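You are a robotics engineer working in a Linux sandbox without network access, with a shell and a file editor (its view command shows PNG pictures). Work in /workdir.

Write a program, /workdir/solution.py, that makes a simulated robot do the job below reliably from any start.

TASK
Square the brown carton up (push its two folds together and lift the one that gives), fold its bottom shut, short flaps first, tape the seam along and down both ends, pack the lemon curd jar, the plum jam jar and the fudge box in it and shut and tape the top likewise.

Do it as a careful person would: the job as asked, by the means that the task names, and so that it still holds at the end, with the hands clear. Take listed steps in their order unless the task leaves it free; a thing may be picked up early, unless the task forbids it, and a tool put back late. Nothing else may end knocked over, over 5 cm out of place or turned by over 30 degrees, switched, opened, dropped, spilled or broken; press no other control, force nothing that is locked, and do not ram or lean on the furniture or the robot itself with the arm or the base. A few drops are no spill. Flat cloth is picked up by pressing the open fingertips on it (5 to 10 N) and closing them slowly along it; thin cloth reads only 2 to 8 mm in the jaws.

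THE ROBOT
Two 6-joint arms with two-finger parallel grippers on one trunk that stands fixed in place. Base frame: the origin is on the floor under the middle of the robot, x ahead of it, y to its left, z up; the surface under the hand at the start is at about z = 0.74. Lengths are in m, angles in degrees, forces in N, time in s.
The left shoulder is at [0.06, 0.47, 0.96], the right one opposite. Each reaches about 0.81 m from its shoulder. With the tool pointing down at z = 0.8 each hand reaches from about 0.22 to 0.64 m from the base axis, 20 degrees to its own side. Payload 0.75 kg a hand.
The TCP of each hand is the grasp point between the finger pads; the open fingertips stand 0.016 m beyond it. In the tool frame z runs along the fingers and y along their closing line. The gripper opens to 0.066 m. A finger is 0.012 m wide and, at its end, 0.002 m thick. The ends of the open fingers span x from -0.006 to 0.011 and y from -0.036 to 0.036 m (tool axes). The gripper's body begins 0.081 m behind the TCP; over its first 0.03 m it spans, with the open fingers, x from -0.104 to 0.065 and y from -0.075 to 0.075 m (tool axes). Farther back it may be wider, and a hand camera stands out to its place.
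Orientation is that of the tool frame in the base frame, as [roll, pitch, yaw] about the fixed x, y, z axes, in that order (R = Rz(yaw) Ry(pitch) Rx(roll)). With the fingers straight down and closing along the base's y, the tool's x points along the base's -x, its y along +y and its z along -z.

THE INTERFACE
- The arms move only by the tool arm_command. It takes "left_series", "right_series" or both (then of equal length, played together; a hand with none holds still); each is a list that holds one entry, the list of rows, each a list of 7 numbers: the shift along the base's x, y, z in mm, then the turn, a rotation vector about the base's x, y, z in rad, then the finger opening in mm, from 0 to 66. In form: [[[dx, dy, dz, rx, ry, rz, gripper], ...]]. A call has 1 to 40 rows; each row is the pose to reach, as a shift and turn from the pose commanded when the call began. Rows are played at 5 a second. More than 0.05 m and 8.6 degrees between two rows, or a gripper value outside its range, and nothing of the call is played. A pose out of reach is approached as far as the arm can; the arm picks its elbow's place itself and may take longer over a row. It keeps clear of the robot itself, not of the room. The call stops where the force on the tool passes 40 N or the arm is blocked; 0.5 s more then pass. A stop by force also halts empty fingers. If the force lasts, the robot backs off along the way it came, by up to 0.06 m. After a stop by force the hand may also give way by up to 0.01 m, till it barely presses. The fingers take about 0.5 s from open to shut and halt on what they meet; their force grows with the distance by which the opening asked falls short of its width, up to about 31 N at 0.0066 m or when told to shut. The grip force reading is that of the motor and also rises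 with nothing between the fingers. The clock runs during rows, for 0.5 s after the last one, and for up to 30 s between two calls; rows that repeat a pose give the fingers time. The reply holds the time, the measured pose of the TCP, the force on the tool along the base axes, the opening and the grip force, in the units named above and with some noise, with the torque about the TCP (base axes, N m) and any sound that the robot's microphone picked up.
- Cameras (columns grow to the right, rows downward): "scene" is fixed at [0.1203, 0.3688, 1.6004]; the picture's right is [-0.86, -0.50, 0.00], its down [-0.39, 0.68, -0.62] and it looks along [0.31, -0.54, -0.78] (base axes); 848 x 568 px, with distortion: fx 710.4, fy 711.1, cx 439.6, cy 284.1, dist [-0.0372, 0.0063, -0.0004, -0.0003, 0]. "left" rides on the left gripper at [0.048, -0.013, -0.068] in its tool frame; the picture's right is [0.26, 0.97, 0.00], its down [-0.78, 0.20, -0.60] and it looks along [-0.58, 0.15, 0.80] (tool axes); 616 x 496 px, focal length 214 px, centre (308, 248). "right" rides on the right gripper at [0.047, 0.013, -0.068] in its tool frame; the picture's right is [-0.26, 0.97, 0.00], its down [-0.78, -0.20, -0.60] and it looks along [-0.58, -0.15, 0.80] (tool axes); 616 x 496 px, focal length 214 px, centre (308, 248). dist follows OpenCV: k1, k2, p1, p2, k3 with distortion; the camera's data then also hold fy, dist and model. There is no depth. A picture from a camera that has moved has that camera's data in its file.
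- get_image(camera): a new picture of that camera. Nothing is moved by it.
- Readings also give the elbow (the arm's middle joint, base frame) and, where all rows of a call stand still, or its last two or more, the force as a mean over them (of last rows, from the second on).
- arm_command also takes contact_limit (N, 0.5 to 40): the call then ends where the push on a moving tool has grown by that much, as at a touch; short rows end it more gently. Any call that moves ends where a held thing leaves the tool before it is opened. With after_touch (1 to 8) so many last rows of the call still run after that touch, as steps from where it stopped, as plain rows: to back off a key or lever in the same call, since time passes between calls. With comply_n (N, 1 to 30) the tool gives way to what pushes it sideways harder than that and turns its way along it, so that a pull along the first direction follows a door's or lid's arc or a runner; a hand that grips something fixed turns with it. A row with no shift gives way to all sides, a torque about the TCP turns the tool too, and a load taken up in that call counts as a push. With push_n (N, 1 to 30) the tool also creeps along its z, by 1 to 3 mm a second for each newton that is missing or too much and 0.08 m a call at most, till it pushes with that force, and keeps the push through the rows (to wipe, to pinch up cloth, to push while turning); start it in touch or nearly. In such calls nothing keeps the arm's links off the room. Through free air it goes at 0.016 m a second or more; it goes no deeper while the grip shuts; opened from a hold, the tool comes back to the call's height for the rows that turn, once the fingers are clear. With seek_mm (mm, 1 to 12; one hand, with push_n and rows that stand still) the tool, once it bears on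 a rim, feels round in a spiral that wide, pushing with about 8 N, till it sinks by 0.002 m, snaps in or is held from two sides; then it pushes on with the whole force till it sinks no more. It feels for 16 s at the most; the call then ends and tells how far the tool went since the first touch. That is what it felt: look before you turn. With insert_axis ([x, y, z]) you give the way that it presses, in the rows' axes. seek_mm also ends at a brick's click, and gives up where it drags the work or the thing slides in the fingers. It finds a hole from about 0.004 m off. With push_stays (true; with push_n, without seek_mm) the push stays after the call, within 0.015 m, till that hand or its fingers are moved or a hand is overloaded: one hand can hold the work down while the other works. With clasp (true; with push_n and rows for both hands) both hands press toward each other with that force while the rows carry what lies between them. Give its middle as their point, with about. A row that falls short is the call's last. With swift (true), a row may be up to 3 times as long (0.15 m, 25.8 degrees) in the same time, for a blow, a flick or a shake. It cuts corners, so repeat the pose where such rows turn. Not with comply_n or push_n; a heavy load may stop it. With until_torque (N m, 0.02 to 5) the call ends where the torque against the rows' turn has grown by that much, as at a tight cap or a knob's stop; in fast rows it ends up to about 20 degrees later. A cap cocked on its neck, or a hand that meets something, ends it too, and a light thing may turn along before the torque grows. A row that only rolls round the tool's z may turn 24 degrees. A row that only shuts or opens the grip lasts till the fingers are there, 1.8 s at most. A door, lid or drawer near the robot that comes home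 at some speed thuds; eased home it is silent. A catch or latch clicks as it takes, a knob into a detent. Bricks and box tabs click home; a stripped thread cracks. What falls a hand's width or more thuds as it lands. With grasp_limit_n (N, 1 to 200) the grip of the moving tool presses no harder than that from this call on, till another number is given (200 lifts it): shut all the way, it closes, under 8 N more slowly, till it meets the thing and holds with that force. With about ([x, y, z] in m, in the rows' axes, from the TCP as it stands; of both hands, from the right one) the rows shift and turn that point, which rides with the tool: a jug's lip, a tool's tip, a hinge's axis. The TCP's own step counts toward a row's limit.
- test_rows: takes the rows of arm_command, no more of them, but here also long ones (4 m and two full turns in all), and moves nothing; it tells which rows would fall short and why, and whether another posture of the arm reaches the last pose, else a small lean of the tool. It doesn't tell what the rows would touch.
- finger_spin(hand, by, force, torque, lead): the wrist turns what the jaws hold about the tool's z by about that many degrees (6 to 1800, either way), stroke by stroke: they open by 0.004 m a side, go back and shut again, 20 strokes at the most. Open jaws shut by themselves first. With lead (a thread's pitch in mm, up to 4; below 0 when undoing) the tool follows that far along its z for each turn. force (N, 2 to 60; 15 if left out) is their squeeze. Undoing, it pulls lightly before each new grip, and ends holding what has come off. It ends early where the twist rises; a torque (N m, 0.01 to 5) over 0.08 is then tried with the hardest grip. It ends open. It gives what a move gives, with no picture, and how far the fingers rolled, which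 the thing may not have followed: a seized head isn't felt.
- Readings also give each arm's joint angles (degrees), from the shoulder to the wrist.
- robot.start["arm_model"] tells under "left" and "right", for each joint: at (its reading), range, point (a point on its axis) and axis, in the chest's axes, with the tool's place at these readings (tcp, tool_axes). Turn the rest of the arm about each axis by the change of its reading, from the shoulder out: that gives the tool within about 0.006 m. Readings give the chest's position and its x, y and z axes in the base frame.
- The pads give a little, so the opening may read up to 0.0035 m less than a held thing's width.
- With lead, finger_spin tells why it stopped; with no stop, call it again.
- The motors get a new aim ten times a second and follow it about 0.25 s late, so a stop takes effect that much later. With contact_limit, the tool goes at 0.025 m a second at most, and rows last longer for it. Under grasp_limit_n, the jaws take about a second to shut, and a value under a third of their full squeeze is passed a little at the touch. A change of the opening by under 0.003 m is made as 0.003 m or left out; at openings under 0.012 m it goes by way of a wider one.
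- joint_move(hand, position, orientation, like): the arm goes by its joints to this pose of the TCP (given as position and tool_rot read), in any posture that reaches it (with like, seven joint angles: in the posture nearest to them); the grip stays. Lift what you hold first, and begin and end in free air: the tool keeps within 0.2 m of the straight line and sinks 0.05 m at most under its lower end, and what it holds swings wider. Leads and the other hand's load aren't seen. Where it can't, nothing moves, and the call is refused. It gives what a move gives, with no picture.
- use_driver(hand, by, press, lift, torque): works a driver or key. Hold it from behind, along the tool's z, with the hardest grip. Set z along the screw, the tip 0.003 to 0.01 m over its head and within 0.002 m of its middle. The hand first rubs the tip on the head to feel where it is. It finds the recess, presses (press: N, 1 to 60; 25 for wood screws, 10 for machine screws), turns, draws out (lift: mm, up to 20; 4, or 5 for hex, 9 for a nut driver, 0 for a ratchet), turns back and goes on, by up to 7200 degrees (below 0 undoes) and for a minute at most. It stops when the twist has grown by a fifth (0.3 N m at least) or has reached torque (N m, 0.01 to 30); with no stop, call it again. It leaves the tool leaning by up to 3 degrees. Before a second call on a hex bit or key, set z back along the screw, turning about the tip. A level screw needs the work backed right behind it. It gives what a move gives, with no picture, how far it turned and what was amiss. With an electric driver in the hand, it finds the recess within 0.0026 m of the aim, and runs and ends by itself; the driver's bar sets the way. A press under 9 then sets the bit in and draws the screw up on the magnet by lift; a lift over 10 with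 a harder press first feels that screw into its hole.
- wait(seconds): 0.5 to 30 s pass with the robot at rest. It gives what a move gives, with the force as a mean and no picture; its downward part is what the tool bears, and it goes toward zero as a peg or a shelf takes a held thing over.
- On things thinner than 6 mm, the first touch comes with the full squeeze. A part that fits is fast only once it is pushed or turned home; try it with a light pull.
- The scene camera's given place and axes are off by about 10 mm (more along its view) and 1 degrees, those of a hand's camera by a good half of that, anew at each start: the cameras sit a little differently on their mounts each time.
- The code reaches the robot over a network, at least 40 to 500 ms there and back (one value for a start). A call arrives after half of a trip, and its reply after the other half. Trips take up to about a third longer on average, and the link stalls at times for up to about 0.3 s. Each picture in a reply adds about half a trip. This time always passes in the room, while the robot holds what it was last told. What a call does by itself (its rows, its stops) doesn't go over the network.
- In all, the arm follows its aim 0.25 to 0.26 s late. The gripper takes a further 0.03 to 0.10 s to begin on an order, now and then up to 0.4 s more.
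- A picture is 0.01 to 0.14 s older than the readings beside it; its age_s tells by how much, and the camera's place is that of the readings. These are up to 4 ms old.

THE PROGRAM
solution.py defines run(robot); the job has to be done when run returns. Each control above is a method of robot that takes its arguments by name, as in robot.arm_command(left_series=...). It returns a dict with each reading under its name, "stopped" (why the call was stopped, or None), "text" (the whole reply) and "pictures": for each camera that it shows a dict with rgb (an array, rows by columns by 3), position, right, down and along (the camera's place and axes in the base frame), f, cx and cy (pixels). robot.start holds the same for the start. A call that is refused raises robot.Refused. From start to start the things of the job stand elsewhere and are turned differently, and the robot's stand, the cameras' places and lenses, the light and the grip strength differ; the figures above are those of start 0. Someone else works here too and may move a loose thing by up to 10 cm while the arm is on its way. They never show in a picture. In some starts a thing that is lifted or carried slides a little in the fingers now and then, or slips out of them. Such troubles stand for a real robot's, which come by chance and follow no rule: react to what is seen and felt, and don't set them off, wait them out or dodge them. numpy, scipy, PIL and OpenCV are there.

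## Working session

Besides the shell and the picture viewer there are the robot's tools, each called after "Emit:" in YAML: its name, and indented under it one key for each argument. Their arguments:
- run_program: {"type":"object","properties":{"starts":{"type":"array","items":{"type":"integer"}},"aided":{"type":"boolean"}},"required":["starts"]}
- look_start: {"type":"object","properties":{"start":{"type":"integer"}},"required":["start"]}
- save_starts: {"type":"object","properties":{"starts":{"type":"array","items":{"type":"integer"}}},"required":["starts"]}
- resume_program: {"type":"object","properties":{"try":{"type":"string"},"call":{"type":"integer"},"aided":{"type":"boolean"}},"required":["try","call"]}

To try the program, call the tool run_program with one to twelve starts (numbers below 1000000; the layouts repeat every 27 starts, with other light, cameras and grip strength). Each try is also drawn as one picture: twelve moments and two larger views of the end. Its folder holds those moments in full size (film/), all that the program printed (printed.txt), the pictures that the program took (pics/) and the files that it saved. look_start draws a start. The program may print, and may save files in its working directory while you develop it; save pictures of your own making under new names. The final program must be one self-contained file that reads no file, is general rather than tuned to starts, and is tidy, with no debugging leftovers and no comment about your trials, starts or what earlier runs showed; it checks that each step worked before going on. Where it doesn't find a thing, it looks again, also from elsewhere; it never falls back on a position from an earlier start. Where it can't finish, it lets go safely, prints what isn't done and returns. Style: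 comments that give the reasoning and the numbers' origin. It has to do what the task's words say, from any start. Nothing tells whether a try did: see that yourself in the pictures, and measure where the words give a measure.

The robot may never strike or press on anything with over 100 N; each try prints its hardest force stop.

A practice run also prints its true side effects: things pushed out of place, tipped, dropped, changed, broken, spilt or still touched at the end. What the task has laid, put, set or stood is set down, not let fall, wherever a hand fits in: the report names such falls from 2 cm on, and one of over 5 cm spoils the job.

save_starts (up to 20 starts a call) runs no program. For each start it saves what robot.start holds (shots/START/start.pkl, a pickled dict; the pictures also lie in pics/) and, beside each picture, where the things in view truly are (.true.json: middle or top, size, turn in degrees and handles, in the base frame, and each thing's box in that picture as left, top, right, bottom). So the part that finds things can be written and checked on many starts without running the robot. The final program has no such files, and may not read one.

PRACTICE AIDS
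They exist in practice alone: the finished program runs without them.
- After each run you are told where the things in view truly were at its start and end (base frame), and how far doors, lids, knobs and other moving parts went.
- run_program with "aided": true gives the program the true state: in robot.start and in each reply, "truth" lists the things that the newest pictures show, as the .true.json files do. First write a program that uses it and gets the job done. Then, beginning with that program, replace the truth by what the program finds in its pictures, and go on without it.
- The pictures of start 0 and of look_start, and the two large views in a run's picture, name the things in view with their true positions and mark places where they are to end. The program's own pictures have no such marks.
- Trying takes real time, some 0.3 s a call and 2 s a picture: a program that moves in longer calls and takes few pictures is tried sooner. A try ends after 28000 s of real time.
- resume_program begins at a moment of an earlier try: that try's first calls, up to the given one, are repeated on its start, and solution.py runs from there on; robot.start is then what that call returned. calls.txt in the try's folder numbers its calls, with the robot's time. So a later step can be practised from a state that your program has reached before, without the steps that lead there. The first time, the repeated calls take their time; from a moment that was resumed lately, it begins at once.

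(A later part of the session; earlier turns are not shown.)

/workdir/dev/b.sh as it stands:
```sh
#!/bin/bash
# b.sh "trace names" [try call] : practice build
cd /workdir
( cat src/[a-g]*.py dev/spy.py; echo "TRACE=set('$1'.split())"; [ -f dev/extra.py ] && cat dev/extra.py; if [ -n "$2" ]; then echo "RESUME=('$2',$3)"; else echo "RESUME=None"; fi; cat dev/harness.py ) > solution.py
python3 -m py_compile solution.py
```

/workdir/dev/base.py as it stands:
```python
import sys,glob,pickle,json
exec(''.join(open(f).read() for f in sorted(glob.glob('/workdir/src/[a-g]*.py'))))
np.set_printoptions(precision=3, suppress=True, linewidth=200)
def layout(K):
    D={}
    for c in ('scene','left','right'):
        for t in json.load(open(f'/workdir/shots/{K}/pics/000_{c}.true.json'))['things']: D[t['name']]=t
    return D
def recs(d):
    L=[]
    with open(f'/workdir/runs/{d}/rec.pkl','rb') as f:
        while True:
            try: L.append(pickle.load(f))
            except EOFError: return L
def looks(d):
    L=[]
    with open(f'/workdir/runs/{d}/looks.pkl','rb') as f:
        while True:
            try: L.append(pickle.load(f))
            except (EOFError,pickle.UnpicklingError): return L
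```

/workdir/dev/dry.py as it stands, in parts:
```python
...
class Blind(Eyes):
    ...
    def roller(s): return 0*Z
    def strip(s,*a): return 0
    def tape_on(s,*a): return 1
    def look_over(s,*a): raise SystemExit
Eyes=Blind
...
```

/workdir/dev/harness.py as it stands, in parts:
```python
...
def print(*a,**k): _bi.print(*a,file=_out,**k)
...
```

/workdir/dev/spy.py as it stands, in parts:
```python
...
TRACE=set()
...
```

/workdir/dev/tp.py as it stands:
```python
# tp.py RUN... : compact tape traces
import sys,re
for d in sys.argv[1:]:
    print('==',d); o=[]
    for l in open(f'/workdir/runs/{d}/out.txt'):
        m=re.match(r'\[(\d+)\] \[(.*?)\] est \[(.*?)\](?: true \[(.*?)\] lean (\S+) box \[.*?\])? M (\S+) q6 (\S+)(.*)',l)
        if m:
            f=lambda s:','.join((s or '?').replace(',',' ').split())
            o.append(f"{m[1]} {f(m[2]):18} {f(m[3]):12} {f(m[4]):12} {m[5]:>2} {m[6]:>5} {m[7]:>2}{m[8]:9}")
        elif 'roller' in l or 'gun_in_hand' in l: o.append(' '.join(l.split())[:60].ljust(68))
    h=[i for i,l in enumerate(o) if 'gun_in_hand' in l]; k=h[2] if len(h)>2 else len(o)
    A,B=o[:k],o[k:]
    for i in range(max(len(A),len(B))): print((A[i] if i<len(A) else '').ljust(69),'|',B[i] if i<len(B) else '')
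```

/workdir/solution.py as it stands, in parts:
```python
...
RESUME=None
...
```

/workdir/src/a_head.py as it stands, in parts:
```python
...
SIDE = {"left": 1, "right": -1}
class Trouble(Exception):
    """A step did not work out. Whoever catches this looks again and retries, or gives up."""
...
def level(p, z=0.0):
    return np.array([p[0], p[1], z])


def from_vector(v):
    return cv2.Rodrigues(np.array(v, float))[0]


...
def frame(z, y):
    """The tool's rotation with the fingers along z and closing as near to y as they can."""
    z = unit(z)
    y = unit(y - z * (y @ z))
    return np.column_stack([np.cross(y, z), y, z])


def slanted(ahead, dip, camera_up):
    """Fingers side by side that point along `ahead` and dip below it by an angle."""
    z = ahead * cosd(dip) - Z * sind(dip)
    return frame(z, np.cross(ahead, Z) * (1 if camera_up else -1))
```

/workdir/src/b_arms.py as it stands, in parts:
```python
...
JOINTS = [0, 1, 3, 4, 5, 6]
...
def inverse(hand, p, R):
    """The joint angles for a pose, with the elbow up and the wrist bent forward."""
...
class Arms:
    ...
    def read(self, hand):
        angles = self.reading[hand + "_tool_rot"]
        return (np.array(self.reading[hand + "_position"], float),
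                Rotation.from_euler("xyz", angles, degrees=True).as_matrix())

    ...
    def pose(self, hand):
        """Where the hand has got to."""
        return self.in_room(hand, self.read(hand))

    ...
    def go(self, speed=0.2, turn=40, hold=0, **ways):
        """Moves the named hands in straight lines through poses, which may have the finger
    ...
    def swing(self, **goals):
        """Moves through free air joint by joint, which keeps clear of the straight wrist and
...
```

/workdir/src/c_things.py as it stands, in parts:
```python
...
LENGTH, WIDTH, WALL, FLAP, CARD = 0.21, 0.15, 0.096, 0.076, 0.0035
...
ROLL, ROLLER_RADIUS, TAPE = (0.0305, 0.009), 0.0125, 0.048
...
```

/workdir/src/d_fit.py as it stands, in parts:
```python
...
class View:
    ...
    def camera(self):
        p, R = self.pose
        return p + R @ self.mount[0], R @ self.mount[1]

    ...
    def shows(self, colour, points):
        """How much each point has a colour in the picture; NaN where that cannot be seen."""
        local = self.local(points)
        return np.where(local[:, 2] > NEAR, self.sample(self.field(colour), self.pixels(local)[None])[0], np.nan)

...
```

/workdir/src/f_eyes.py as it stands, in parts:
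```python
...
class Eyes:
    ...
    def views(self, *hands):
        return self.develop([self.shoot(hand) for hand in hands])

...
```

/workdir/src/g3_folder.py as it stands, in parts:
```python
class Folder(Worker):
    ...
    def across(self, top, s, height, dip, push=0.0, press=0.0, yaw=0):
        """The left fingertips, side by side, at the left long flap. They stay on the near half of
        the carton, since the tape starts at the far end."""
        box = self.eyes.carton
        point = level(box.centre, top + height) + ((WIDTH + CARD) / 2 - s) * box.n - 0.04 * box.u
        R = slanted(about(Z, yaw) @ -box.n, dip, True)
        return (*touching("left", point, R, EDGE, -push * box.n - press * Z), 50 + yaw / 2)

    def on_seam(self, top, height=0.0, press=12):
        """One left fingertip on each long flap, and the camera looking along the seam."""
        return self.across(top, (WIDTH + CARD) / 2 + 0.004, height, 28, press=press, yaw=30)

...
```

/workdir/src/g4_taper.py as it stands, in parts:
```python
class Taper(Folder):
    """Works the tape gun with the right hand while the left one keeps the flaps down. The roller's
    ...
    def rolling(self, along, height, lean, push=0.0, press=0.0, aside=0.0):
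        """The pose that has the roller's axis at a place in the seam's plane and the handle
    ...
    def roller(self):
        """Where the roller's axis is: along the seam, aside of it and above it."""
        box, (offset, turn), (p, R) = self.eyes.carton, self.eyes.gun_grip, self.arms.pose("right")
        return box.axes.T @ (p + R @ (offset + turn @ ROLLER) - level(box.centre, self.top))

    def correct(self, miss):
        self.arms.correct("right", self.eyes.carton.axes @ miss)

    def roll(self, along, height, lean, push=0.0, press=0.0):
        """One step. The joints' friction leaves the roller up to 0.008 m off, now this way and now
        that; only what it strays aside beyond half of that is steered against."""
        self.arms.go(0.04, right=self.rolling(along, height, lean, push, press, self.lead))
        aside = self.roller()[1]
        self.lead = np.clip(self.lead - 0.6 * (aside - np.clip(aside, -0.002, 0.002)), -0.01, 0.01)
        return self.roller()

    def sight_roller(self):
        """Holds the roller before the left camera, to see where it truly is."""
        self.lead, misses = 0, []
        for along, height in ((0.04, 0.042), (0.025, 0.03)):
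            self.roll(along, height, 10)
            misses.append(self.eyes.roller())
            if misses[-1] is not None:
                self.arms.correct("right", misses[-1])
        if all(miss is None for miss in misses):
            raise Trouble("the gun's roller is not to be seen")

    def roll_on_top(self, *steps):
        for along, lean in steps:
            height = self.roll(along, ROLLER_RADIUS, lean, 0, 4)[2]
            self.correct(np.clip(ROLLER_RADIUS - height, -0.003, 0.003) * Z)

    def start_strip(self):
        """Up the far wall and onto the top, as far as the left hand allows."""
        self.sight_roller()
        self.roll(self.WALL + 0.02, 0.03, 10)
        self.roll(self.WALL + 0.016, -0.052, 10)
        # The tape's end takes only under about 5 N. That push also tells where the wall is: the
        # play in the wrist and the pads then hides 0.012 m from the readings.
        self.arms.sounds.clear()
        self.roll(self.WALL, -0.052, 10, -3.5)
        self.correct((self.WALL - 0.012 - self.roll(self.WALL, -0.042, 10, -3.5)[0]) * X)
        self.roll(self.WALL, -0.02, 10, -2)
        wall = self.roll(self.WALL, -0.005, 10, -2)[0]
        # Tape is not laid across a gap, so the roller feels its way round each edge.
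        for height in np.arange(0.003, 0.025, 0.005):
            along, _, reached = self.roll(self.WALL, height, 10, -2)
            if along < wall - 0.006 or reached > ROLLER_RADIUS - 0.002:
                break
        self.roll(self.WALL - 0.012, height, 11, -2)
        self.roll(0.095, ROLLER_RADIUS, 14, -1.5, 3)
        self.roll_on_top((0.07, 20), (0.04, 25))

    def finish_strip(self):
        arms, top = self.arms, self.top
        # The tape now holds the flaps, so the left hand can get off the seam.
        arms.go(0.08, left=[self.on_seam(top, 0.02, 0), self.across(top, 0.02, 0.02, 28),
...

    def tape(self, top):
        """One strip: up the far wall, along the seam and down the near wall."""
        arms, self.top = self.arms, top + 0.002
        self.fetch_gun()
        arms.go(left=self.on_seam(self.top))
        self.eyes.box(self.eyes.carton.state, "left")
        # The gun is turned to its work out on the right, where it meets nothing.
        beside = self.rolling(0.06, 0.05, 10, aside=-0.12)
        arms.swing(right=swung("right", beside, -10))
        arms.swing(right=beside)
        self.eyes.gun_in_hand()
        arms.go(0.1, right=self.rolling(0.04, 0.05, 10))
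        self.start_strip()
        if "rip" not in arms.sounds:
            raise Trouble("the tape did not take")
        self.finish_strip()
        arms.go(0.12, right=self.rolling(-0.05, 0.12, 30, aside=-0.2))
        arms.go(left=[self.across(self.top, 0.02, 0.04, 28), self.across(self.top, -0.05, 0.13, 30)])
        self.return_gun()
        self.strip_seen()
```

View /tmp/a.png

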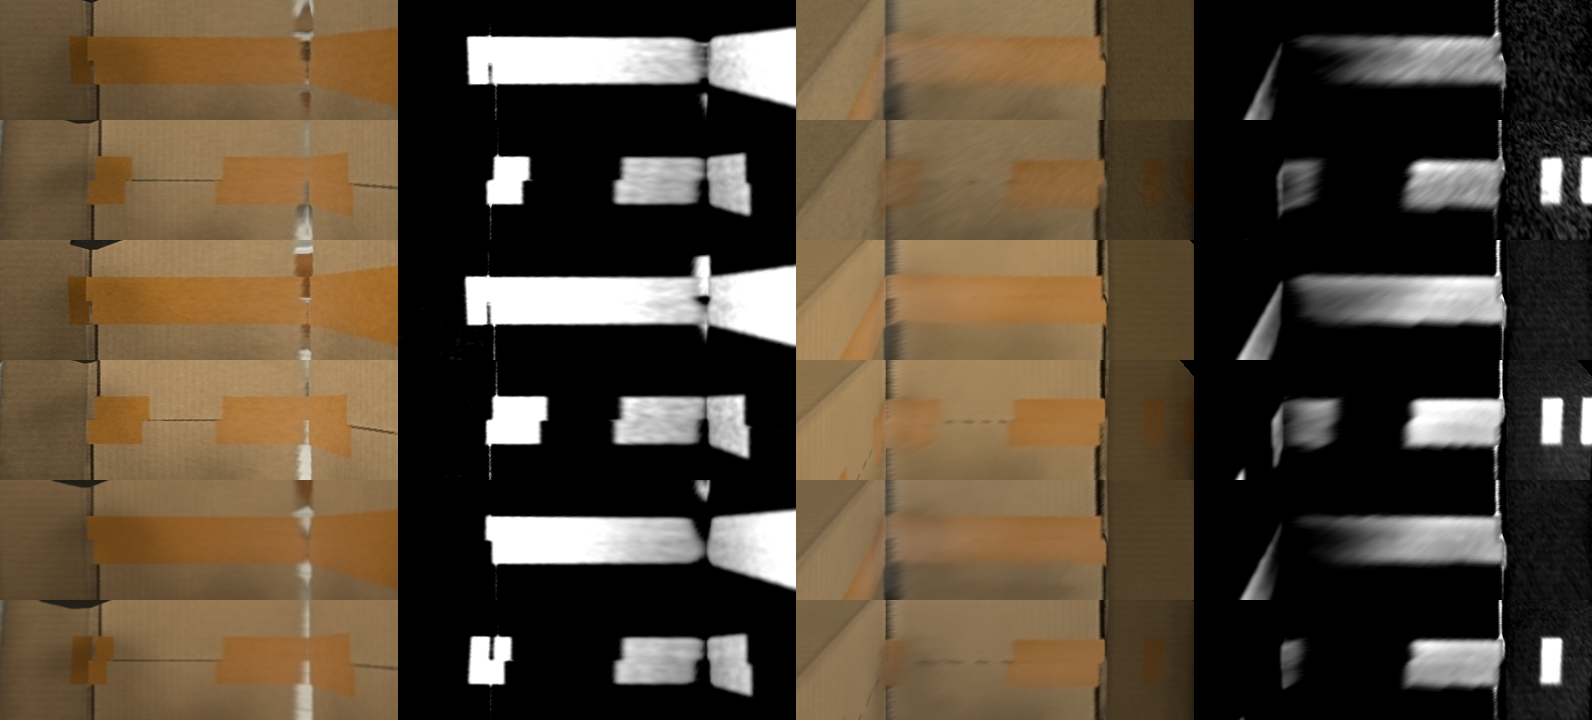

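```bash
cd /workdir && cat > /tmp/fr.py <<'EOF'
exec(open('/workdir/dev/base.py').read())
def rd(r,h): return np.array(r[h+'_position']),Rotation.from_euler('xyz',r[h+'_tool_rot'],degrees=True).as_matrix()
def series(run,h='right'):
    L=recs(run); cmd=rd(L[0][2],h); out=[]; qr0=np.array(L[0][2][h+'_joint angles'])
    for i,(n,k,r) in enumerate(L):
        if n!='arm_command': continue
        if h+'_series' in k:
            rows=np.array(k[h+'_series'][0]); qs=[]
            try:
                qs=[inverse(h,*cmd)]+[inverse(h,cmd[0]+w[:3]/1000,from_vector(w[3:6])@cmd[1]) for w in rows]
            except Trouble: pass
            cmd=cmd[0]+rows[-1][:3]/1000,from_vector(rows[-1][3:6])@cmd[1]
            qr=np.array(r[h+'_joint angles'])
            if qs and not r['stopped']: out.append((i,np.array(qs),qr,qr0,inverse(h,*rd(r,h)),r))
        if r['stopped'] or 'out of reach' in r['text']: cmd=rd(r,h)
        qr0=np.array(r[h+'_joint angles'])
    return out
if __name__=='__main__':
  for run in ('074_start4','074_start11','074_start0','073_start8'):
    S=series(run); print(run)
    for j in JOINTS:
        D=[]
        for i,qs,qr,qr0,qi,r in S:
            q=qs[:,j]; k=len(q)-1
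            # direction of the last 4 degrees of travel
            far=[m for m in range(k) if abs(q[k]-q[m])>4]
            if not far: continue
            seg=np.diff(q[far[-1]:]); sg=np.sign(q[k]-q[far[-1]])
            if (seg*sg<-0.05).any() or r['right_position'][2]<1.0 or r['right_gripper_width']<0.04 and r['right_gripper_width']>0.005: continue
            D.append((sg,q[k]-qi[j]))
        D=np.array(D); 
        print('  q',j+1,' '.join(f"{s:+d}: n{(D[:,0]==s).sum()} {np.median(D[D[:,0]==s,1]):5.2f} sd {D[D[:,0]==s,1].std():.2f}" for s in (1,-1)))
EOF
python3 /tmp/fr.py
```

```text
074_start4
  q 1 +1: n6  0.13 sd 0.55 -1: n6 -0.20 sd 0.34
  q 2 +1: n6 -0.52 sd 0.60 -1: n7 -0.71 sd 0.40
  q 4 +1: n6  0.92 sd 0.67 -1: n6  0.64 sd 0.73
  q 5 +1: n3 -0.48 sd 0.97 -1: n5 -0.60 sd 0.89
  q 6 +1: n8 -0.39 sd 0.58 -1: n5 -0.42 sd 0.75
  q 7 +1: n5 -0.93 sd 0.60 -1: n7 -0.07 sd 0.42
074_start11
  q 1 +1: n8  0.32 sd 0.51 -1: n6 -0.02 sd 0.36
  q 2 +1: n6 -0.27 sd 0.88 -1: n7 -0.56 sd 0.45
  q 4 +1: n5  0.24 sd 0.94 -1: n7  0.37 sd 1.20
  q 5 +1: n4 -0.44 sd 0.49 -1: n5 -1.12 sd 0.87
  q 6 +1: n8 -0.92 sd 0.88 -1: n5 -0.25 sd 0.47
  q 7 +1: n6 -0.65 sd 0.93 -1: n7  0.03 sd 0.31
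074_start0
  q 1 +1: n8  0.18 sd 0.66 -1: n7  0.05 sd 0.48
  q 2 +1: n6  0.21 sd 0.59 -1: n7 -0.78 sd 0.26
  q 4 +1: n5  1.10 sd 0.54 -1: n10 -0.10 sd 0.86
  q 5 +1: n2  0.27 sd 1.21 -1: n6 -0.52 sd 0.84
  q 6 +1: n11 -0.36 sd 0.64 -1: n5 -0.56 sd 0.41
  q 7 +1: n7  0.45 sd 0.95 -1: n7  0.11 sd 0.20
073_start8
  q 1 +1: n3  0.50 sd 0.31 -1: n11  0.08 sd 0.30
  q 2 +1: n5  0.27 sd 0.42 -1: n7 -0.77 sd 0.28
  q 4 +1: n5  1.13 sd 0.60 -1: n8 -0.44 sd 0.77
  q 5 +1: n6 -0.21 sd 0.58 -1: n7 -0.49 sd 0.80
  q 6 +1: n10  0.03 sd 0.67 -1: n5 -0.46 sd 0.26
  q 7 +1: n6  0.62 sd 1.04 -1: n9  0.02 sd 0.30
```

```bash
cd /workdir && python3 - <<'EOF'
import re
p='src/g4_taper.py'; s=open(p).read()
a=s.index('    def sight_roller'); b=s.index('    def tape(self')
s=s[:a]+'''    def sight_roller(self):
        """Holds the roller before the left camera, to see where it truly is."""
        self.lead = 0
        for height in (0.03, 0.022, 0.016):
            self.roll(0.025, height, 10)
            miss = self.eyes.roller()
            if miss is not None:
                return self.arms.correct("right", miss)
        raise Trouble("the gun's roller is not to be seen")

    def roll_on_top(self, *steps):
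        for along, lean in steps:
            height = self.roll(along, ROLLER_RADIUS, lean, 0, 7)[2]
            self.correct(np.clip(ROLLER_RADIUS - height, -0.003, 0.003) * Z)

    def start_strip(self):
        """Up the far wall and onto the top, as far as the left hand allows."""
        self.sight_roller()
        self.roll(self.WALL + 0.02, 0.03, 10)
        for height in np.arange(-0.048, -0.075, -0.008):
            if self.roll(self.WALL + 0.016, height, 10)[2] < -0.046:
                break
        self.arms.sounds.clear()
        self.roll(self.WALL, -0.052, 10, -5)
        for height in (-0.035, -0.02, -0.008):
            wall = self.roll(self.WALL, height, 10, -5)[0]
        for height in np.arange(0, 0.03, 0.004):
            if self.roll(self.WALL, height, 10, -5)[0] < wall - 0.01:
                break
        self.roll(0.09, ROLLER_RADIUS, 12, -1, 7)
        self.roll_on_top((0.065, 20), (0.04, 25))

    def finish_strip(self):
        arms, top = self.arms, self.top
        # The tape now holds the flaps, so the left hand can get off the seam.
        arms.go(0.08, left=[self.on_seam(top, 0.02, 0), self.across(top, 0.02, 0.02, 28),
                            self.across(top, 0.02, 0, 28, press=14)])
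        # Leaning by 50 degrees, the gun's side plate clears the edge all the way down the wall.
        self.roll_on_top((0.01, 32), (-0.02, 38), (-0.05, 43), (-0.075, 48), (-0.09, 50))
        for along in np.arange(-0.1, -0.145, -0.005):
            if self.roll(along, ROLLER_RADIUS, 50, 0, 6)[2] < 0.004:
                break
        for height in np.arange(-0.02, -0.1, -0.012):
            if self.roll(-self.WALL, height, 50, 6)[2] < -0.048:
                break
        whole = "snap" not in arms.sounds
        # Tipping the gun toward the wall brings the blade onto the tape.
        arms.sounds.clear()
        for lean in (42, 36, 30, 24):
            self.roll(-self.WALL, height, lean, 4)
            if "snap" in arms.sounds:
                break
        arms.go(0.08, right=[self.rolling(-0.16, -0.02, 45), self.rolling(-0.19, 0.08, 45)])
        return whole

    def strip_seen(self):
        """Looks at the carton from both ends: is there tape all along the seam and down them?"""
        arms, eyes, box = self.arms, self.eyes, self.eyes.carton
        over = level(box.centre, self.top + 0.08)
        arms.swing(left=(over - 0.18 * box.u, slanted(box.u, 75, False), 66),
                   right=(over + 0.2 * box.u - 0.1 * box.n, frame(box.n - 1.2 * box.u - Z, -box.n - 0.8 * box.u), 66))
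        eyes.box(box.state, "left", "right")
        return eyes.strip(self.top).min() > 0.3

'''+s[b:]
open(p,'w').write(s)
p='src/f_eyes.py'; s=open(p).read()
a=s.index('    def tape_on')
s=s[:a]+'''    def strip(self, top, tail=0.04):
        """How plainly the hands see tape on both sides of the seam, every 0.01 m along it and
        down the end walls. Each camera counts for the faces that are turned to it."""
        box, half = self.carton, LENGTH / 2 + CARD
        stations = [(along * X + top * Z, Z) for along in np.linspace(-0.095, 0.095, 20)]
        stations += [(end * half * X + (top - down) * Z, end * X) for end in (-1, 1) for down in np.arange(0.01, tail + 0.001, 0.01)]
        seen = np.zeros((len(stations), 2))
        for view in self.views(*SIDE):
            view.pose = self.arms.pose(view.hand)
            for sides, (place, normal) in zip(seen, stations):
                place = box.centre + box.axes @ place
                if (view.camera()[0] - place) @ box.axes @ normal > 0:
                    shown = view.shows("tape", place + np.outer(np.r_[-12:-4, 5:13] / 1000, box.n))
                    sides[:] = np.maximum(sides, np.nan_to_num(shown).reshape(2, -1).mean(axis=1))
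        return seen.min(axis=1)
'''
open(p,'w').write(s)
EOF
cat >> dev/spy.py <<'EOF'
_strip=Eyes.strip
def _sp(s,top,*a):
    v=_strip(s,top,0.08); d=''.join('.123456789#'[int(x*10+0.001)] for x in v)
    print(f'[{REC.n}] STRIP near',d[20:28][::-1],d[:20],d[28:],'far')
    if 'stop' in TRACE: raise SystemExit
    return np.r_[v[:24],v[28:32]]
Eyes.strip=_sp
EOF
sed -i "s/    def strip(s,\*a): return 0/    def strip(s,*a): return np.ones(3)/" dev/dry.py
sed -i "s/elif 'roller' in l or 'gun_in_hand' in l:/elif 'roller' in l or 'gun_in_hand' in l or 'STRIP' in l or 'TROUBLE' in l or 'heard' in l and 'snap' in l:/" dev/tp.py
bash dev/b.sh "tape stop" 074_start4 159; python3 dev/dry.py 4
```

```text
r lr 4 638; 
```

Emit:
resume_program:
  try: "074_start4"
  call: 159
  aided: true

```text
start 4: the program ran to its end; ended at 355 s after 55 calls; force stops 0; side effects: none; picture: runs/075_start4/film.png
truly, at the start (base frame, m): brown carton middle [0.341, -0.131, 0.742], turned -44.0 degrees; lemon curd jar middle [0.315, 0.182, 0.772], turned -136.0 degrees; brown carton inside top [0.312, -0.161, 0.818], turned -44.0 degrees; plum jam jar middle [0.387, 0.087, 0.772], turned 77.0 degrees; fudge box middle [0.463, 0.229, 0.757], turned 36.0 degrees; brown carton left wall middle [0.319, -0.11, 0.748], turned to 2.0 degrees (shut 90.0, open 0.0); brown carton left bottom flap middle [0.262, -0.169, 0.748], turned to 0.0 degrees (shut 90.0, open 0.0); brown carton left top flap middle [0.377, -0.051, 0.748], turned to 0.0 degrees (shut 90.0, open 0.0); brown carton front bottom flap middle [0.281, -0.193, 0.742], turned to 0.0 degrees (shut 90.0, open 0.0); brown carton front top flap middle [0.401, -0.069, 0.742], turned to 0.0 degrees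 (shut 90.0, open 0.0); brown carton back wall middle [0.449, -0.235, 0.751], turned to 178.0 degrees (shut 90.0, open 0.0); brown carton back bottom flap middle [0.389, -0.297, 0.751], turned to 0.0 degrees (shut 90.0, open 0.0); brown carton back top flap middle [0.509, -0.173, 0.751], turned to 0.0 degrees (shut 90.0, open 0.0); red tape gun middle [0.422, -0.47, 0.769], turned 20.0 degrees
truly, at the end (base frame, m): brown carton middle [0.394, -0.161, 0.864], turned -17.0 degrees; brown carton inside top [0.417, -0.088, 0.906], turned -17.0 degrees; brown carton left wall middle [0.318, -0.057, 0.864], turned to 87.5 degrees (shut 90.0, open 0.0); brown carton left bottom flap middle [0.353, -0.07, 0.905], turned to 95.1 degrees (shut 90.0, open 0.0); brown carton right bottom flap middle [0.486, -0.108, 0.906], turned to 93.9 degrees (shut 90.0, open 0.0); brown carton right wall middle [0.522, -0.121, 0.864], turned to 87.5 degrees (shut 90.0, open 0.0); brown carton front bottom flap middle [0.405, -0.125, 0.912], turned to 90.4 degrees (shut 90.0, open 0.0); brown carton back bottom flap middle [0.434, -0.053, 0.912], turned to 90.4 degrees (shut 90.0, open 0.0); brown carton left top flap middle [0.318, -0.057, 0.782], turned to 0.1 degrees (shut 90.0, open 0.0); brown carton right top flap middle [0.522, -0.121, 0.782], turned to -0.0 degrees (shut 90.0, open 0.0); brown carton back wall middle [0.446, -0.016, 0.864], turned to 92.5 degrees (shut 90.0, open 0.0); carton leaflet middle [0.764, -0.245, 0.873], turned -98.0 degrees; brown carton front top flap middle [0.394, -0.16, 0.778], turned to 1.3 degrees (shut 90.0, open 0.0); brown carton back top flap middle [0.445, -0.017, 0.778], turned to 0.4 degrees (shut 90.0, open 0.0); red tape gun middle [0.427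, -0.466, 0.769], turned 19.0 degrees
truly, parts that move: brown carton left wall turns from 90 (shut) to 0 (open) degrees: 2 at the start, 2 to 135 on the way, 87.5 at the end; brown carton left bottom flap turns from 90 (shut) to 0 (open) degrees: 0 at the start, 0 to 168.5 on the way, 95.1 at the end; brown carton left top flap turns from 90 (shut) to 0 (open) degrees: 0 at the start, 0 to 0.1 on the way, 0.1 at the end; brown carton front bottom flap turns from 90 (shut) to 0 (open) degrees: 0 at the start, -2.3 to 90.5 on the way, 90.4 at the end; brown carton front top flap turns from 90 (shut) to 0 (open) degrees: 0 at the start, -6.3 to 2.5 on the way, 1.3 at the end; brown carton back wall turns from 90 (shut) to 0 (open) degrees: 178 at the start, 45 to 178 on the way, 92.5 at the end; brown carton back bottom flap turns from 90 (shut) to 0 (open) degrees: 0 at the start, 0 to 90.4 on the way, 90.4 at the end; brown carton back top flap turns from 90 (shut) to 0 (open) degrees: 0 at the start, -1 to 7.8 on the way, 0.4 at the end
```

```bash
cd /workdir && sed -n '/live from here/,$p' runs/075_start4/out.txt | cut -c1-130 | sed 's/  */ /g'
```

```text
======== live from here
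[159] tape:1718 r [ 437 -86 1166] e[ 2 3 -9] F[ -8 -7 -11] w22 C[0.364, -0.15, 0.864] y-20 t90 lbf=95 bbf=90 fbf=90 lw=88 rbf=
[160] [25, 30, 10, 0, 0] est [29 6 26] true [32 4 33] lean 10 box [-4 -1] M 0.31 q6 65
[161] look roller l s0.77 u0 [ 1 -1 8 0 0 0] 
[162] [139, 30, 10, 0, 0] est [141 3 37] true [143 -4 35] lean 10 box [-4 -1] M 0.00 q6 72
[163] [135, -48, 10, 0, 0] est [138 1 -56] true [139 -4 -58] lean 9 box [-4 -1] M 0.21 q6 56
[164] [119, -52, 10, -5, 0] est [ 98 3 -58] true [120 -3 -62] lean 9 box [-4 -1] M -1.10 q6 57
[165] [119, -35, 10, -5, 0] est [ 97 0 -44] true [119 -5 -48] lean 9 box [-4 -1] M -1.09 q6 61 rip
[166] [119, -20, 10, -5, 0] est [ 97 0 -28] true [120 -6 -32] lean 10 box [-4 -1] M -1.14 q6 63
[167] [119, -8, 10, -5, 0] est [ 97 1 -14] true [121 -6 -19] lean 10 box [-4 -1] M -1.03 q6 66 rip
[168] [119, 0, 10, -5, 0] est [97 2 -2] true [122 -6 -7] lean 10 box [-4 -1] M -1.02 q6 67
[169] [119, 4, 10, -5, 0] est [95 3 4] true [118 -3 -1] lean 9 box [-4 -1] M -0.94 q6 68
[170] [119, 8, 10, -5, 0] est [92 4 9] true [116 -2 4] lean 10 box [-4 -1] M -0.85 q6 69 rip
[171] [119, 12, 10, -5, 0] est [89 4 13] true [111 -1 8] lean 8 box [-4 -1] M -0.83 q6 70
[172] [119, 16, 10, -5, 0] est [59 13 18] true [62 10 13] lean -1 box [-4 -1] M -0.08 q6 71
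[173] [90, 12, 12, -1, 7] est [66 5 15] true [66 2 12] lean 7 box [-4 -2] M 0.75 q6 62 rip
[174] [65, 12, 20, 0, 7] est [65 -2 15] true [66 0 11] lean 19 box [-4 -5] M -0.06 q6 53 rip
[175] [40, 12, 25, 0, 7] est [45 -8 11] true [51 -7 12] lean 25 box [-4 -4] M -0.37 q6 50 rip
[176] finish_strip:1678 l [385 -1 923] e[ 5 -9 39] F[-3 4 21] w50 C[0.363, -0.153, 0.864] y-20 t90 bbf=90 lbf=95 fbf=90 lw=88 f
[177] [10, 12, 32, 0, 7] est [11 -2 10] true [19 0 12] lean 33 box [-4 -2] M -0.52 q6 49 rip
[178] [-20, 12, 38, 0, 7] est [-25 -2 10] true [-15 1 11] lean 38 box [-4 -2] M -0.49 q6 52 rip
[179] [-50, 12, 43, 0, 7] est [-55 -2 11] true [-45 2 12] lean 43 box [-4 -2] M -0.54 q6 56 rip
[180] [-75, 12, 48, 0, 7] est [-79 -5 7] true [-63 1 12] lean 51 box [-4 -2] M -0.81 q6 62 rip
[181] [-90, 12, 50, 0, 7] est [-91 -2 9] true [-76 3 11] lean 53 box [-4 -2] M -1.11 q6 64 rip
[182] [-100, 12, 50, 0, 6] est [-97 -2 11] true [-81 3 12] lean 55 box [-4 -2] M -0.98 q6 65
[183] [-105, 12, 50, 0, 6] est [-102 -1 11] true [-89 4 10] lean 54 box [-4 -1] M -0.99 q6 66
[184] [-110, 12, 50, 0, 6] est [-108 -2 11] true [-93 3 12] lean 54 box [-4 -1] M -0.94 q6 66 rip
[185] [-115, 12, 50, 0, 6] est [-112 -1 11] true [-97 3 12] lean 54 box [-4 -1] M -0.94 q6 67
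[186] [-120, 12, 50, 0, 6] est [-120 -1 11] true [-104 3 11] lean 54 box [-4 -1] M -0.96 q6 68
[187] [-125, 12, 50, 0, 6] est [-143 -4 -8] true [-145 3 -24] lean 43 box [-4 -1] M 0.22 q6 68
[188] [-119, -20, 50, 6, 0] est [-101 -1 8] true [-121 0 -23] lean 50 box [ 1 -2] M 1.62 q6 70 rip
[189] [-119, -32, 50, 6, 0] est [-96 -1 5] true [-122 2 -27] lean 51 box [ 6 -2] M 1.10 q6 69
[190] [-119, -44, 50, 6, 0] est [-96 0 -6] true [-122 2 -39] lean 51 box [ 6 -2] M 1.09 q6 69
[191] [-119, -56, 50, 6, 0] est [-95 0 -18] true [-123 3 -51] lean 51 box [ 7 -1] M 1.06 q6 68 rip
[192] [-119, -68, 50, 6, 0] est [-95 -1 -31] true [-122 2 -62] lean 52 box [ 7 -1] M 1.03 q6 68
[193] [-119, -80, 50, 6, 0] est [-95 0 -43] true [-123 2 -76] lean 51 box [ 7 -1] M 0.97 q6 67
[194] [-119, -92, 50, 6, 0] est [-95 0 -54] true [-123 3 -87] lean 51 box [ 7 -1] M 0.96 q6 66
[195] [-119, -92, 42, 4, 0] est [-101 2 -69] true [-131 5 -99] lean 43 box [ 7 -1] M 0.17 q6 58
[196] [-119, -92, 36, 4, 0] est [-110 6 -70] true [-140 7 -97] lean 37 box [ 7 -1] M 0.34 q6 53
[197] [-119, -92, 30, 4, 0] est [-102 3 -70] true [-151 10 -95] lean 31 box [24 -1] M 0.22 q6 48
[198] [-119, -92, 24, 4, 0] est [-111 7 -69] true [-157 11 -90] lean 26 box [24 -1] M 0.25 q6 42
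[199] finish_strip:1695 r [ 122 38 1162] e[ 2 2 -6] F[ 3 -10 -8] w23 C[0.394, -0.161, 0.864] y-17 t90 bbf=90 lbf=95 lw=88 fb
[200] tape:1723 r [ 220 -212 1225] e[ 1 5 -1] F[0 4 1] w23 C[0.394, -0.161, 0.864] y-17 t90 bbf=90 lbf=95 lw=88 fbf=90 ftf=1 
[201] tape:1724 l [ 413 60 1046] e[ 3 -3 -12] F[ 0 0 -4] w50 C[0.394, -0.161, 0.864] y-17 t90 bbf=90 lbf=95 fbf=90 lw=88 ftf
[202] return_gun:1603 r [ 334 -594 1207] e[ 5 5 -1] F[4 0 1] w23 C[0.394, -0.161, 0.864] y-17 t90 bbf=90 lbf=95 fbf=90 lw=88 ftf
[203] return_gun:1604 r [ 383 -497 1046] e[0 2 1] F[ 0 0 -1] w22 C[0.394, -0.161, 0.864] y-17 t90 bbf=90 lbf=95 fbf=90 lw=88 ftf
[204] return_gun:1605 r [ 384 -497 810] e[0 2 5] F[ 1 -1 0] w22 C[0.394, -0.161, 0.864] y-17 t90 bbf=90 lbf=95 fbf=90 lw=88 ftf
[205] return_gun:1606 r [ 381 -497 765] e[-2 2 6] F[-4 0 9] w22 C[0.394, -0.161, 0.864] y-17 t90 bbf=90 lbf=95 fbf=90 lw=88 
[206] return_gun:1607 r [ 381 -497 764] e[-2 2 5] F[-1 0 -1] w50 C[0.394, -0.161, 0.864] y-17 t90 bbf=90 lbf=95 fbf=90 lw=88 
[207] return_gun:1609 r [ 384 -496 807] e[1 3 1] F[ 4 -2 -4] w50 C[0.394, -0.161, 0.864] y-17 t90 bbf=90 lbf=95 fbf=90 lw=88 ftf
[208] return_gun:1610 r [ 382 -495 912] e[-2 3 -3] F[ 0 1 -4] w50 C[0.394, -0.161, 0.864] y-17 t90 bbf=90 lbf=95 fbf=90 lw=88 
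[209] look gun r s0.92 u0 [ 0.43 -0.462 18.972] d[3 4] -0 tilt 0 z 0.769
[210] strip_seen:1702 l [230 -17 990] e[ 1 -3 -5] F[ 2 -12 3] w66 r [ 549 -244 995] e[3 2 0] F[-12 -1 -2] w66 C[0.394, -0.1
[212] look carton taped lr s0.98 u4 [ 0.422 -0.088 -17.888] d[2 1] -0.5 ang [88 90 94 90 94] | C[0.394, -0.161, 0.864] y-17 t90 
[214] STRIP near ..7##### ######99988777666677 877674.. far
END False 354.3 {'left': array([-1.123, -0.2 , 0. , 0.631, 1.461, -0.341, -0.249]), 'right': array([ 0.273, -0.239, 0. , 
```

```bash
cd /workdir && python3 - <<'EOF'
p='src/g4_taper.py'; s=open(p).read()
s=s.replace('''            height = self.roll(along, ROLLER_RADIUS, lean, 0, 7)[2]
            self.correct(np.clip(ROLLER_RADIUS - height, -0.003, 0.003) * Z)
''','''            self.roll(along, ROLLER_RADIUS, lean, 0, 7)
''')
open(p,'w').write(s)
EOF
cat > dev/extra.py <<'EOF'
def _fin(self):
    arms, top = self.arms, self.top; R=ROLLER_RADIUS
    arms.go(0.08, left=[self.on_seam(top, 0.02, 0), self.across(top, 0.02, 0.02, 28), self.across(top, 0.02, 0, 28, press=14)])
    self.roll(0.07,R,25,0,7); self.roll(0.035,R,25,0,7)          # back and forth
    self.roll(0.035,0.025,25); self.roll(0.0,0.025,28); self.roll(0.0,R,28,0,7); self.roll(-0.015,R,30,0,7)   # gap 35
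    self.roll(-0.015,0.025,30); self.roll(-0.065,0.025,36); self.roll(-0.065,R,36,0,7); self.roll(-0.08,R,40,0,7)   # gap 50
    self.roll(-0.09,R,46,0,6)
    for along in np.arange(-0.1, -0.145, -0.005):
        if self.roll(along, R, 50, 0, 4.5)[2] < 0.0: break
    for height in (-0.015,-0.03,-0.045,-0.055): self.roll(-self.WALL, height, 50, 5)
    for lean in (44,38,32,26): self.roll(-self.WALL, height, lean, 4)
    arms.go(0.08, right=[self.rolling(-0.16, -0.02, 45), self.rolling(-0.19, 0.08, 45)])
Taper.finish_strip=_fin
EOF
cat > dev/t.sh <<'EOF'
#!/bin/bash
# t.sh RUN : the live roll steps, compactly
sed -n '/live from here/,$p' /workdir/runs/$1/out.txt | grep -a "est \[\|STRIP\|TROUBLE\|roller\|heard\|Error\|snap\|rouble" | sed 's/  */ /g; s/\[ /[/g; s/, /,/g; s/ q6 [0-9]*//; s/lean /L/; s/ est//; s/ true//; s/ box//' | cut -c1-110
EOF
bash dev/b.sh "tape stop" 074_start4 334
```

```text
(no output)
```

Emit:
resume_program:
  try: "074_start4"
  call: 334
  aided: true

```text
start 4: the program ran to its end; ended at 552 s after 0 calls; force stops 0; side effects: gift carton back top is still touched; gift carton front top is still touched; gift gun is still touched; picture: runs/076_start4/film.png
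truly, at the start (base frame, m): brown carton middle [0.341, -0.131, 0.742], turned -44.0 degrees; lemon curd jar middle [0.315, 0.182, 0.772], turned -136.0 degrees; brown carton inside top [0.312, -0.161, 0.818], turned -44.0 degrees; plum jam jar middle [0.387, 0.087, 0.772], turned 77.0 degrees; fudge box middle [0.463, 0.229, 0.757], turned 36.0 degrees; brown carton left wall middle [0.319, -0.11, 0.748], turned to 2.0 degrees (shut 90.0, open 0.0); brown carton left bottom flap middle [0.262, -0.169, 0.748], turned to 0.0 degrees (shut 90.0, open 0.0); brown carton left top flap middle [0.377, -0.051, 0.748], turned to 0.0 degrees (shut 90.0, open 0.0); brown carton front bottom flap middle [0.281, -0.193, 0.742], turned to 0.0 degrees (shut 90.0, open 0.0); brown carton front top flap middle [0.401, -0.069, 0.742], turned to 0.0 degrees (shut 90.0, open 0.0); brown carton back wall middle [0.449, -0.235, 0.751], turned to 178.0 degrees (shut 90.0, open 0.0); brown carton back bottom flap middle [0.389, -0.297, 0.751], turned to 0.0 degrees (shut 90.0, open 0.0); brown carton back top flap middle [0.509, -0.173, 0.751], turned to 0.0 degrees (shut 90.0, open 0.0); red tape gun middle [0.422, -0.47, 0.769], turned 20.0 degrees
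truly, at the end (base frame, m): brown carton middle [0.354, -0.155, 0.79], turned 155.0 degrees; lemon curd jar middle [0.364, -0.121, 0.775], turned -74.0 degrees; plum jam jar middle [0.389, -0.057, 0.775], turned 114.0 degrees; fudge box middle [0.33, -0.062, 0.765], turned 66.0 degrees; brown carton right top flap middle [0.321, -0.054, 0.834], turned to 90.0 degrees (shut 90.0, open 0.0); brown carton back top flap middle [0.396, -0.048, 0.838], turned to 90.3 degrees (shut 90.0, open 0.0); brown carton front top flap middle [0.37, -0.121, 0.838], turned to 90.3 degrees (shut 90.0, open 0.0); red tape gun middle [0.449, -0.11, 1.052], turned -20.0 degrees; brown carton right wall middle [0.286, -0.04, 0.79], turned to 87.4 degrees (shut 90.0, open 0.0); brown carton back wall middle [0.412, -0.013, 0.79], turned to 92.6 degrees (shut 90.0, open 0.0); brown carton right bottom flap middle [0.321, -0.054, 0.745], turned to 89.7 degrees (shut 90.0, open 0.0); brown carton left top flap middle [0.445, -0.114, 0.831], turned to 94.1 degrees (shut 90.0, open 0.0); brown carton back bottom flap middle [0.396, -0.048, 0.742], turned to 90.0 degrees (shut 90.0, open 0.0); brown carton front bottom flap middle [0.37, -0.12, 0.742], turned to 90.0 degrees (shut 90.0, open 0.0); brown carton left bottom flap middle [0.445, -0.114, 0.747], turned to 91.5 degrees (shut 90.0, open 0.0); brown carton left wall middle [0.481, -0.128, 0.79], turned to 87.4 degrees (shut 90.0, open 0.0)
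truly, parts that move: brown carton left wall turns from 90 (shut) to 0 (open) degrees: 2 at the start, 2 to 87.5 on the way, 87.4 at the end; brown carton left bottom flap turns from 90 (shut) to 0 (open) degrees: 0 at the start, 0 to 95.4 on the way, 91.5 at the end; brown carton left top flap turns from 90 (shut) to 0 (open) degrees: 0 at the start, 0 to 166.8 on the way, 94.1 at the end; brown carton front bottom flap turns from 90 (shut) to 0 (open) degrees: 0 at the start, 0 to 90.5 on the way, 90 at the end; brown carton front top flap turns from 90 (shut) to 0 (open) degrees: 0 at the start, -63.8 to 90.4 on the way, 90.3 at the end; brown carton back wall turns from 90 (shut) to 0 (open) degrees: 178 at the start, 92.5 to 178 on the way, 92.6 at the end; brown carton back bottom flap turns from 90 (shut) to 0 (open) degrees: 0 at the start, 0 to 90.4 on the way, 90 at the end; brown carton back top flap turns from 90 (shut) to 0 (open) degrees: 0 at the start, 0 to 90.3 on the way, 90.3 at the end
RuntimeError: replay differs at call 204: get_image / arm_command
```

```bash
cd /workdir && bash dev/t.sh 076_start4
```

```text
(no output)
```

```bash
cd /workdir && cat >> dev/harness.py <<'EOF'
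def _methods(src):
    import ast
    src=src.split('# ---- practice stand-in')[0]
    return {(c.name,f.name):f for c in ast.parse(src).body if isinstance(c,ast.ClassDef) for f in c.body if isinstance(f,ast.FunctionDef) and not f.decorator_list}
def _chain():
    """while calls are replayed, methods that have changed since run as they were then"""
    import ast,glob
    new=_methods(''.join(open(f).read() for f in sorted(glob.glob('/workdir/src/[a-g]*.py')))); res=RESUME; lim=10**9; V=[]
    while res:
        src=open(f'/workdir/runs/{res[0]}/solution.py').read(); lim=min(lim,res[1]); V.insert(0,(lim,_methods(src)))
        res=eval(re.findall(r'^RESUME=(.*)$',src,flags=re.M)[0])
    for key in {k for _,M in V for k in M if k not in new or ast.dump(M[k])!=ast.dump(new[k])}:
        fs=[]
        for lim,M in V:
            ns={}
            if key in M: exec(compile(ast.Module([M[key]],[]),'old','exec'),globals(),ns); fs.append((lim,ns[key[1]]))
        cls=globals()[key[0]]
        if key[1]=='__init__' or key==('Arms','play'): continue
        def make(fs,now):
            def call(*a,**k): return next((f for lim,f in fs if REC.n<lim),now or fs[-1][1])(*a,**k)
            return call
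        setattr(cls,key[1],make(fs,getattr(cls,key[1],None)))
if RESUME: _chain()
EOF
bash dev/b.sh "tape stop" 074_start4 334
```

```text
(no output)
```

Emit:
resume_program:
  try: "074_start4"
  call: 334
  aided: true

```text
start 4: the program ran to its end; ended at 660 s after 64 calls; force stops 0; side effects: none; picture: runs/077_start4/film.png
truly, at the start (base frame, m): brown carton middle [0.341, -0.131, 0.742], turned -44.0 degrees; lemon curd jar middle [0.315, 0.182, 0.772], turned -136.0 degrees; brown carton inside top [0.312, -0.161, 0.818], turned -44.0 degrees; plum jam jar middle [0.387, 0.087, 0.772], turned 77.0 degrees; fudge box middle [0.463, 0.229, 0.757], turned 36.0 degrees; brown carton left wall middle [0.319, -0.11, 0.748], turned to 2.0 degrees (shut 90.0, open 0.0); brown carton left bottom flap middle [0.262, -0.169, 0.748], turned to 0.0 degrees (shut 90.0, open 0.0); brown carton left top flap middle [0.377, -0.051, 0.748], turned to 0.0 degrees (shut 90.0, open 0.0); brown carton front bottom flap middle [0.281, -0.193, 0.742], turned to 0.0 degrees (shut 90.0, open 0.0); brown carton front top flap middle [0.401, -0.069, 0.742], turned to 0.0 degrees (shut 90.0, open 0.0); brown carton back wall middle [0.449, -0.235, 0.751], turned to 178.0 degrees (shut 90.0, open 0.0); brown carton back bottom flap middle [0.389, -0.297, 0.751], turned to 0.0 degrees (shut 90.0, open 0.0); brown carton back top flap middle [0.509, -0.173, 0.751], turned to 0.0 degrees (shut 90.0, open 0.0); red tape gun middle [0.422, -0.47, 0.769], turned 20.0 degrees
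truly, at the end (base frame, m): brown carton middle [0.354, -0.155, 0.79], turned 155.0 degrees; brown carton right top flap middle [0.321, -0.054, 0.834], turned to 90.0 degrees (shut 90.0, open 0.0); brown carton right wall middle [0.286, -0.04, 0.79], turned to 87.4 degrees (shut 90.0, open 0.0); brown carton left top flap middle [0.445, -0.114, 0.831], turned to 94.0 degrees (shut 90.0, open 0.0); brown carton back top flap middle [0.396, -0.048, 0.838], turned to 90.3 degrees (shut 90.0, open 0.0); brown carton left wall middle [0.48, -0.128, 0.79], turned to 87.4 degrees (shut 90.0, open 0.0); brown carton front top flap middle [0.37, -0.12, 0.838], turned to 90.2 degrees (shut 90.0, open 0.0); brown carton back wall middle [0.412, -0.013, 0.79], turned to 92.6 degrees (shut 90.0, open 0.0); carton leaflet middle [0.764, -0.245, 0.873], turned -98.0 degrees; brown carton front bottom flap middle [0.37, -0.12, 0.742], turned to 90.0 degrees (shut 90.0, open 0.0); red tape gun middle [0.425, -0.463, 0.769], turned 21.0 degrees
truly, parts that move: brown carton left wall turns from 90 (shut) to 0 (open) degrees: 2 at the start, 2 to 87.4 on the way, 87.4 at the end; brown carton left bottom flap turns from 90 (shut) to 0 (open) degrees: 0 at the start, 0 to 0 on the way, 0 at the end; brown carton left top flap turns from 90 (shut) to 0 (open) degrees: 0 at the start, 0 to 94.1 on the way, 94 at the end; brown carton front bottom flap turns from 90 (shut) to 0 (open) degrees: 0 at the start, 0 to 90 on the way, 90 at the end; brown carton front top flap turns from 90 (shut) to 0 (open) degrees: 0 at the start, 0 to 90.4 on the way, 90.2 at the end; brown carton back wall turns from 90 (shut) to 0 (open) degrees: 178 at the start, 92.6 to 178 on the way, 92.6 at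 the end; brown carton back bottom flap turns from 90 (shut) to 0 (open) degrees: 0 at the start, 0 to 0 on the way, 0 at the end; brown carton back top flap turns from 90 (shut) to 0 (open) degrees: 0 at the start, 0 to 90.4 on the way, 90.3 at the end
```

```bash
cd /workdir && bash dev/t.sh 077_start4
```

```text
[335] [25,30,10,0,0] [34 8 38] [35 10 45] L11 [-2 0] M 0.29
[336] look roller l s0.78 u0 [-1 3 8 0 0 0] 
[337] [139,30,10,0,0] [147 1 39] [152 -2 38] L12 [-2 0] M -0.05
[338] [135,-48,10,0,0] [147 5 -33] [152 1 -34] L12 [-2 0] M 0.19
[339] [135,-56,10,0,0] [146 4 -40] [150 0 -42] L12 [-2 0] M 0.23
[340] [135,-64,10,0,0] [146 4 -48] [151 0 -50] L12 [-2 0] M 0.19
[341] [119,-52,10,-5,0] [101 -5 -55] [122 -7 -58] L10 [-2 0] M -1.02 rip
[342] [119,-35,10,-5,0] [98 -6 -44] [123 -9 -48] L10 [-2 0] M -0.88 rip snap rip
[343] [119,-20,10,-5,0] [98 -3 -29] [123 -5 -33] L10 [-2 0] M -0.85
[344] [119,-8,10,-5,0] [97 0 -17] [123 -2 -21] L10 [-2 0] M -0.92
[345] [119,0,10,-5,0] [97 1 -9] [121 -4 -12] L10 [-2 0] M -0.86 rip
[346] [119,4,10,-5,0] [97 0 -5] [122 -4 -8] L10 [-3 0] M -0.91
[347] [119,8,10,-5,0] [97 0 -1] [122 -4 -4] L10 [-3 0] M -0.87
[348] [119,12,10,-5,0] [92 5 9] [117 2 5] L9 [-3 0] M -0.86 rip
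[349] [119,16,10,-5,0] [90 3 12] [115 1 8] L9 [-3 0] M -0.67
[350] [119,20,10,-5,0] [65 11 18] [71 8 15] L1 [-3 0] M 0.04
[351] [90,12,12,-1,7] [76 3 16] [76 2 13] L8 [-3 0] M 0.59 rip
[352] [65,12,20,0,7] [72 -3 16] [74 -5 12] L20 [-3 0] M -0.13
[353] [40,12,25,0,7] [49 -4 15] [54 -5 12] L26 [-3 0] M -0.44 rip
[355] [70,12,25,0,7] [66 -4 15] [72 -7 13] L25 [-2 0] M -0.16 rip
[356] [35,12,25,0,7] [45 -2 15] [50 -4 12] L26 [-2 0] M -0.43 rip
[357] [35,25,25,0,0] [45 -4 22] [49 -6 19] L27 [-3 0] M 0.16
[358] [0,25,28,0,0] [10 2 30] [12 2 27] L30 [-3 0] M 0.35
[359] [0,12,28,0,7] [-1 -1 16] [2 -2 13] L27 [-3 0] M -0.11 rip
[360] [-15,12,30,0,7] [-14 -1 16] [-11 -3 13] L29 [-3 0] M -0.12
[361] [-15,25,30,0,0] [-3 -3 27] [0 -5 24] L32 [-3 0] M 0.26
[362] [-65,25,36,0,0] [-54 -1 37] [-54 -2 34] L38 [-3 0] M 0.43
[363] [-65,12,36,0,7] [-70 2 16] [-70 -2 13] L34 [-3 0] M -0.36 snap rip
[364] [-80,12,40,0,7] [-77 -3 13] [-71 -3 12] L41 [-3 0] M -0.50
[365] [-90,12,46,0,6] [-87 -2 12] [-80 -4 12] L47 [-3 0] M -0.42
[366] [-100,12,50,0,4] [-98 -3 12] [-92 -6 13] L51 [-3 0] M -0.03 rip
[367] [-105,12,50,0,4] [-102 -2 12] [-96 -3 13] L51 [-3 0] M -0.14
[368] [-110,12,50,0,4] [-108 -2 12] [-101 -4 13] L51 [-3 0] M -0.12
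[369] [-115,12,50,0,4] [-112 -1 12] [-107 -4 12] L51 [-3 0] M -0.14
[370] [-120,12,50,0,4] [-124 -2 5] [-125 -3 0] L47 [-3 0] M 0.31
[371] [-125,12,50,0,4] [-128 -3 5] [-130 -4 -2] L46 [-3 0] M 0.31
[372] [-130,12,50,0,4] [-133 -2 4] [-132 -2 -1] L47 [-3 0] M 0.29
[373] [-135,12,50,0,4] [-138 -2 4] [-140 -1 -2] L46 [-3 0] M 0.29
[374] [-140,12,50,0,4] [-143 -2 5] [-144 -2 0] L47 [-3 0] M 0.31
[375] [-119,-15,50,5,0] [-72 -1 25] [-73 -2 18] L59 [-3 0] M 0.52 snap
[376] [-119,-30,50,5,0] [-66 -1 21] [-67 -2 14] L61 [-3 0] M -0.11
[377] [-119,-45,50,5,0] [-63 3 15] [-61 0 13] L65 [-3 0] M -0.60 rip
[378] [-119,-55,50,5,0] [-61 3 7] [-54 1 13] L68 [-3 0] M -0.88
[379] [-119,-55,44,4,0] [-64 9 1] [-51 1 14] L65 [-3 0] M -1.39
[380] [-119,-55,38,4,0] [-58 6 1] [-43 -2 13] L60 [-3 0] M -1.45 rip
[381] [-119,-55,32,4,0] [-55 7 -1] [-34 -5 15] L56 [-2 0] M -1.49
[382] [-119,-55,26,4,0] [-51 7 -3] [-24 -8 15] L52 [-2 0] M -1.50 rip
[383] _fin:1909 r [122 54 1078] e[5 4 -14] F[1 -1 -8] w22 C[0.354,-0.155,0.79] y155 t90 btf=90 rtf=90 ftf=90 l
[398] STRIP near ........ ######99888776656666 8889###3 far
```

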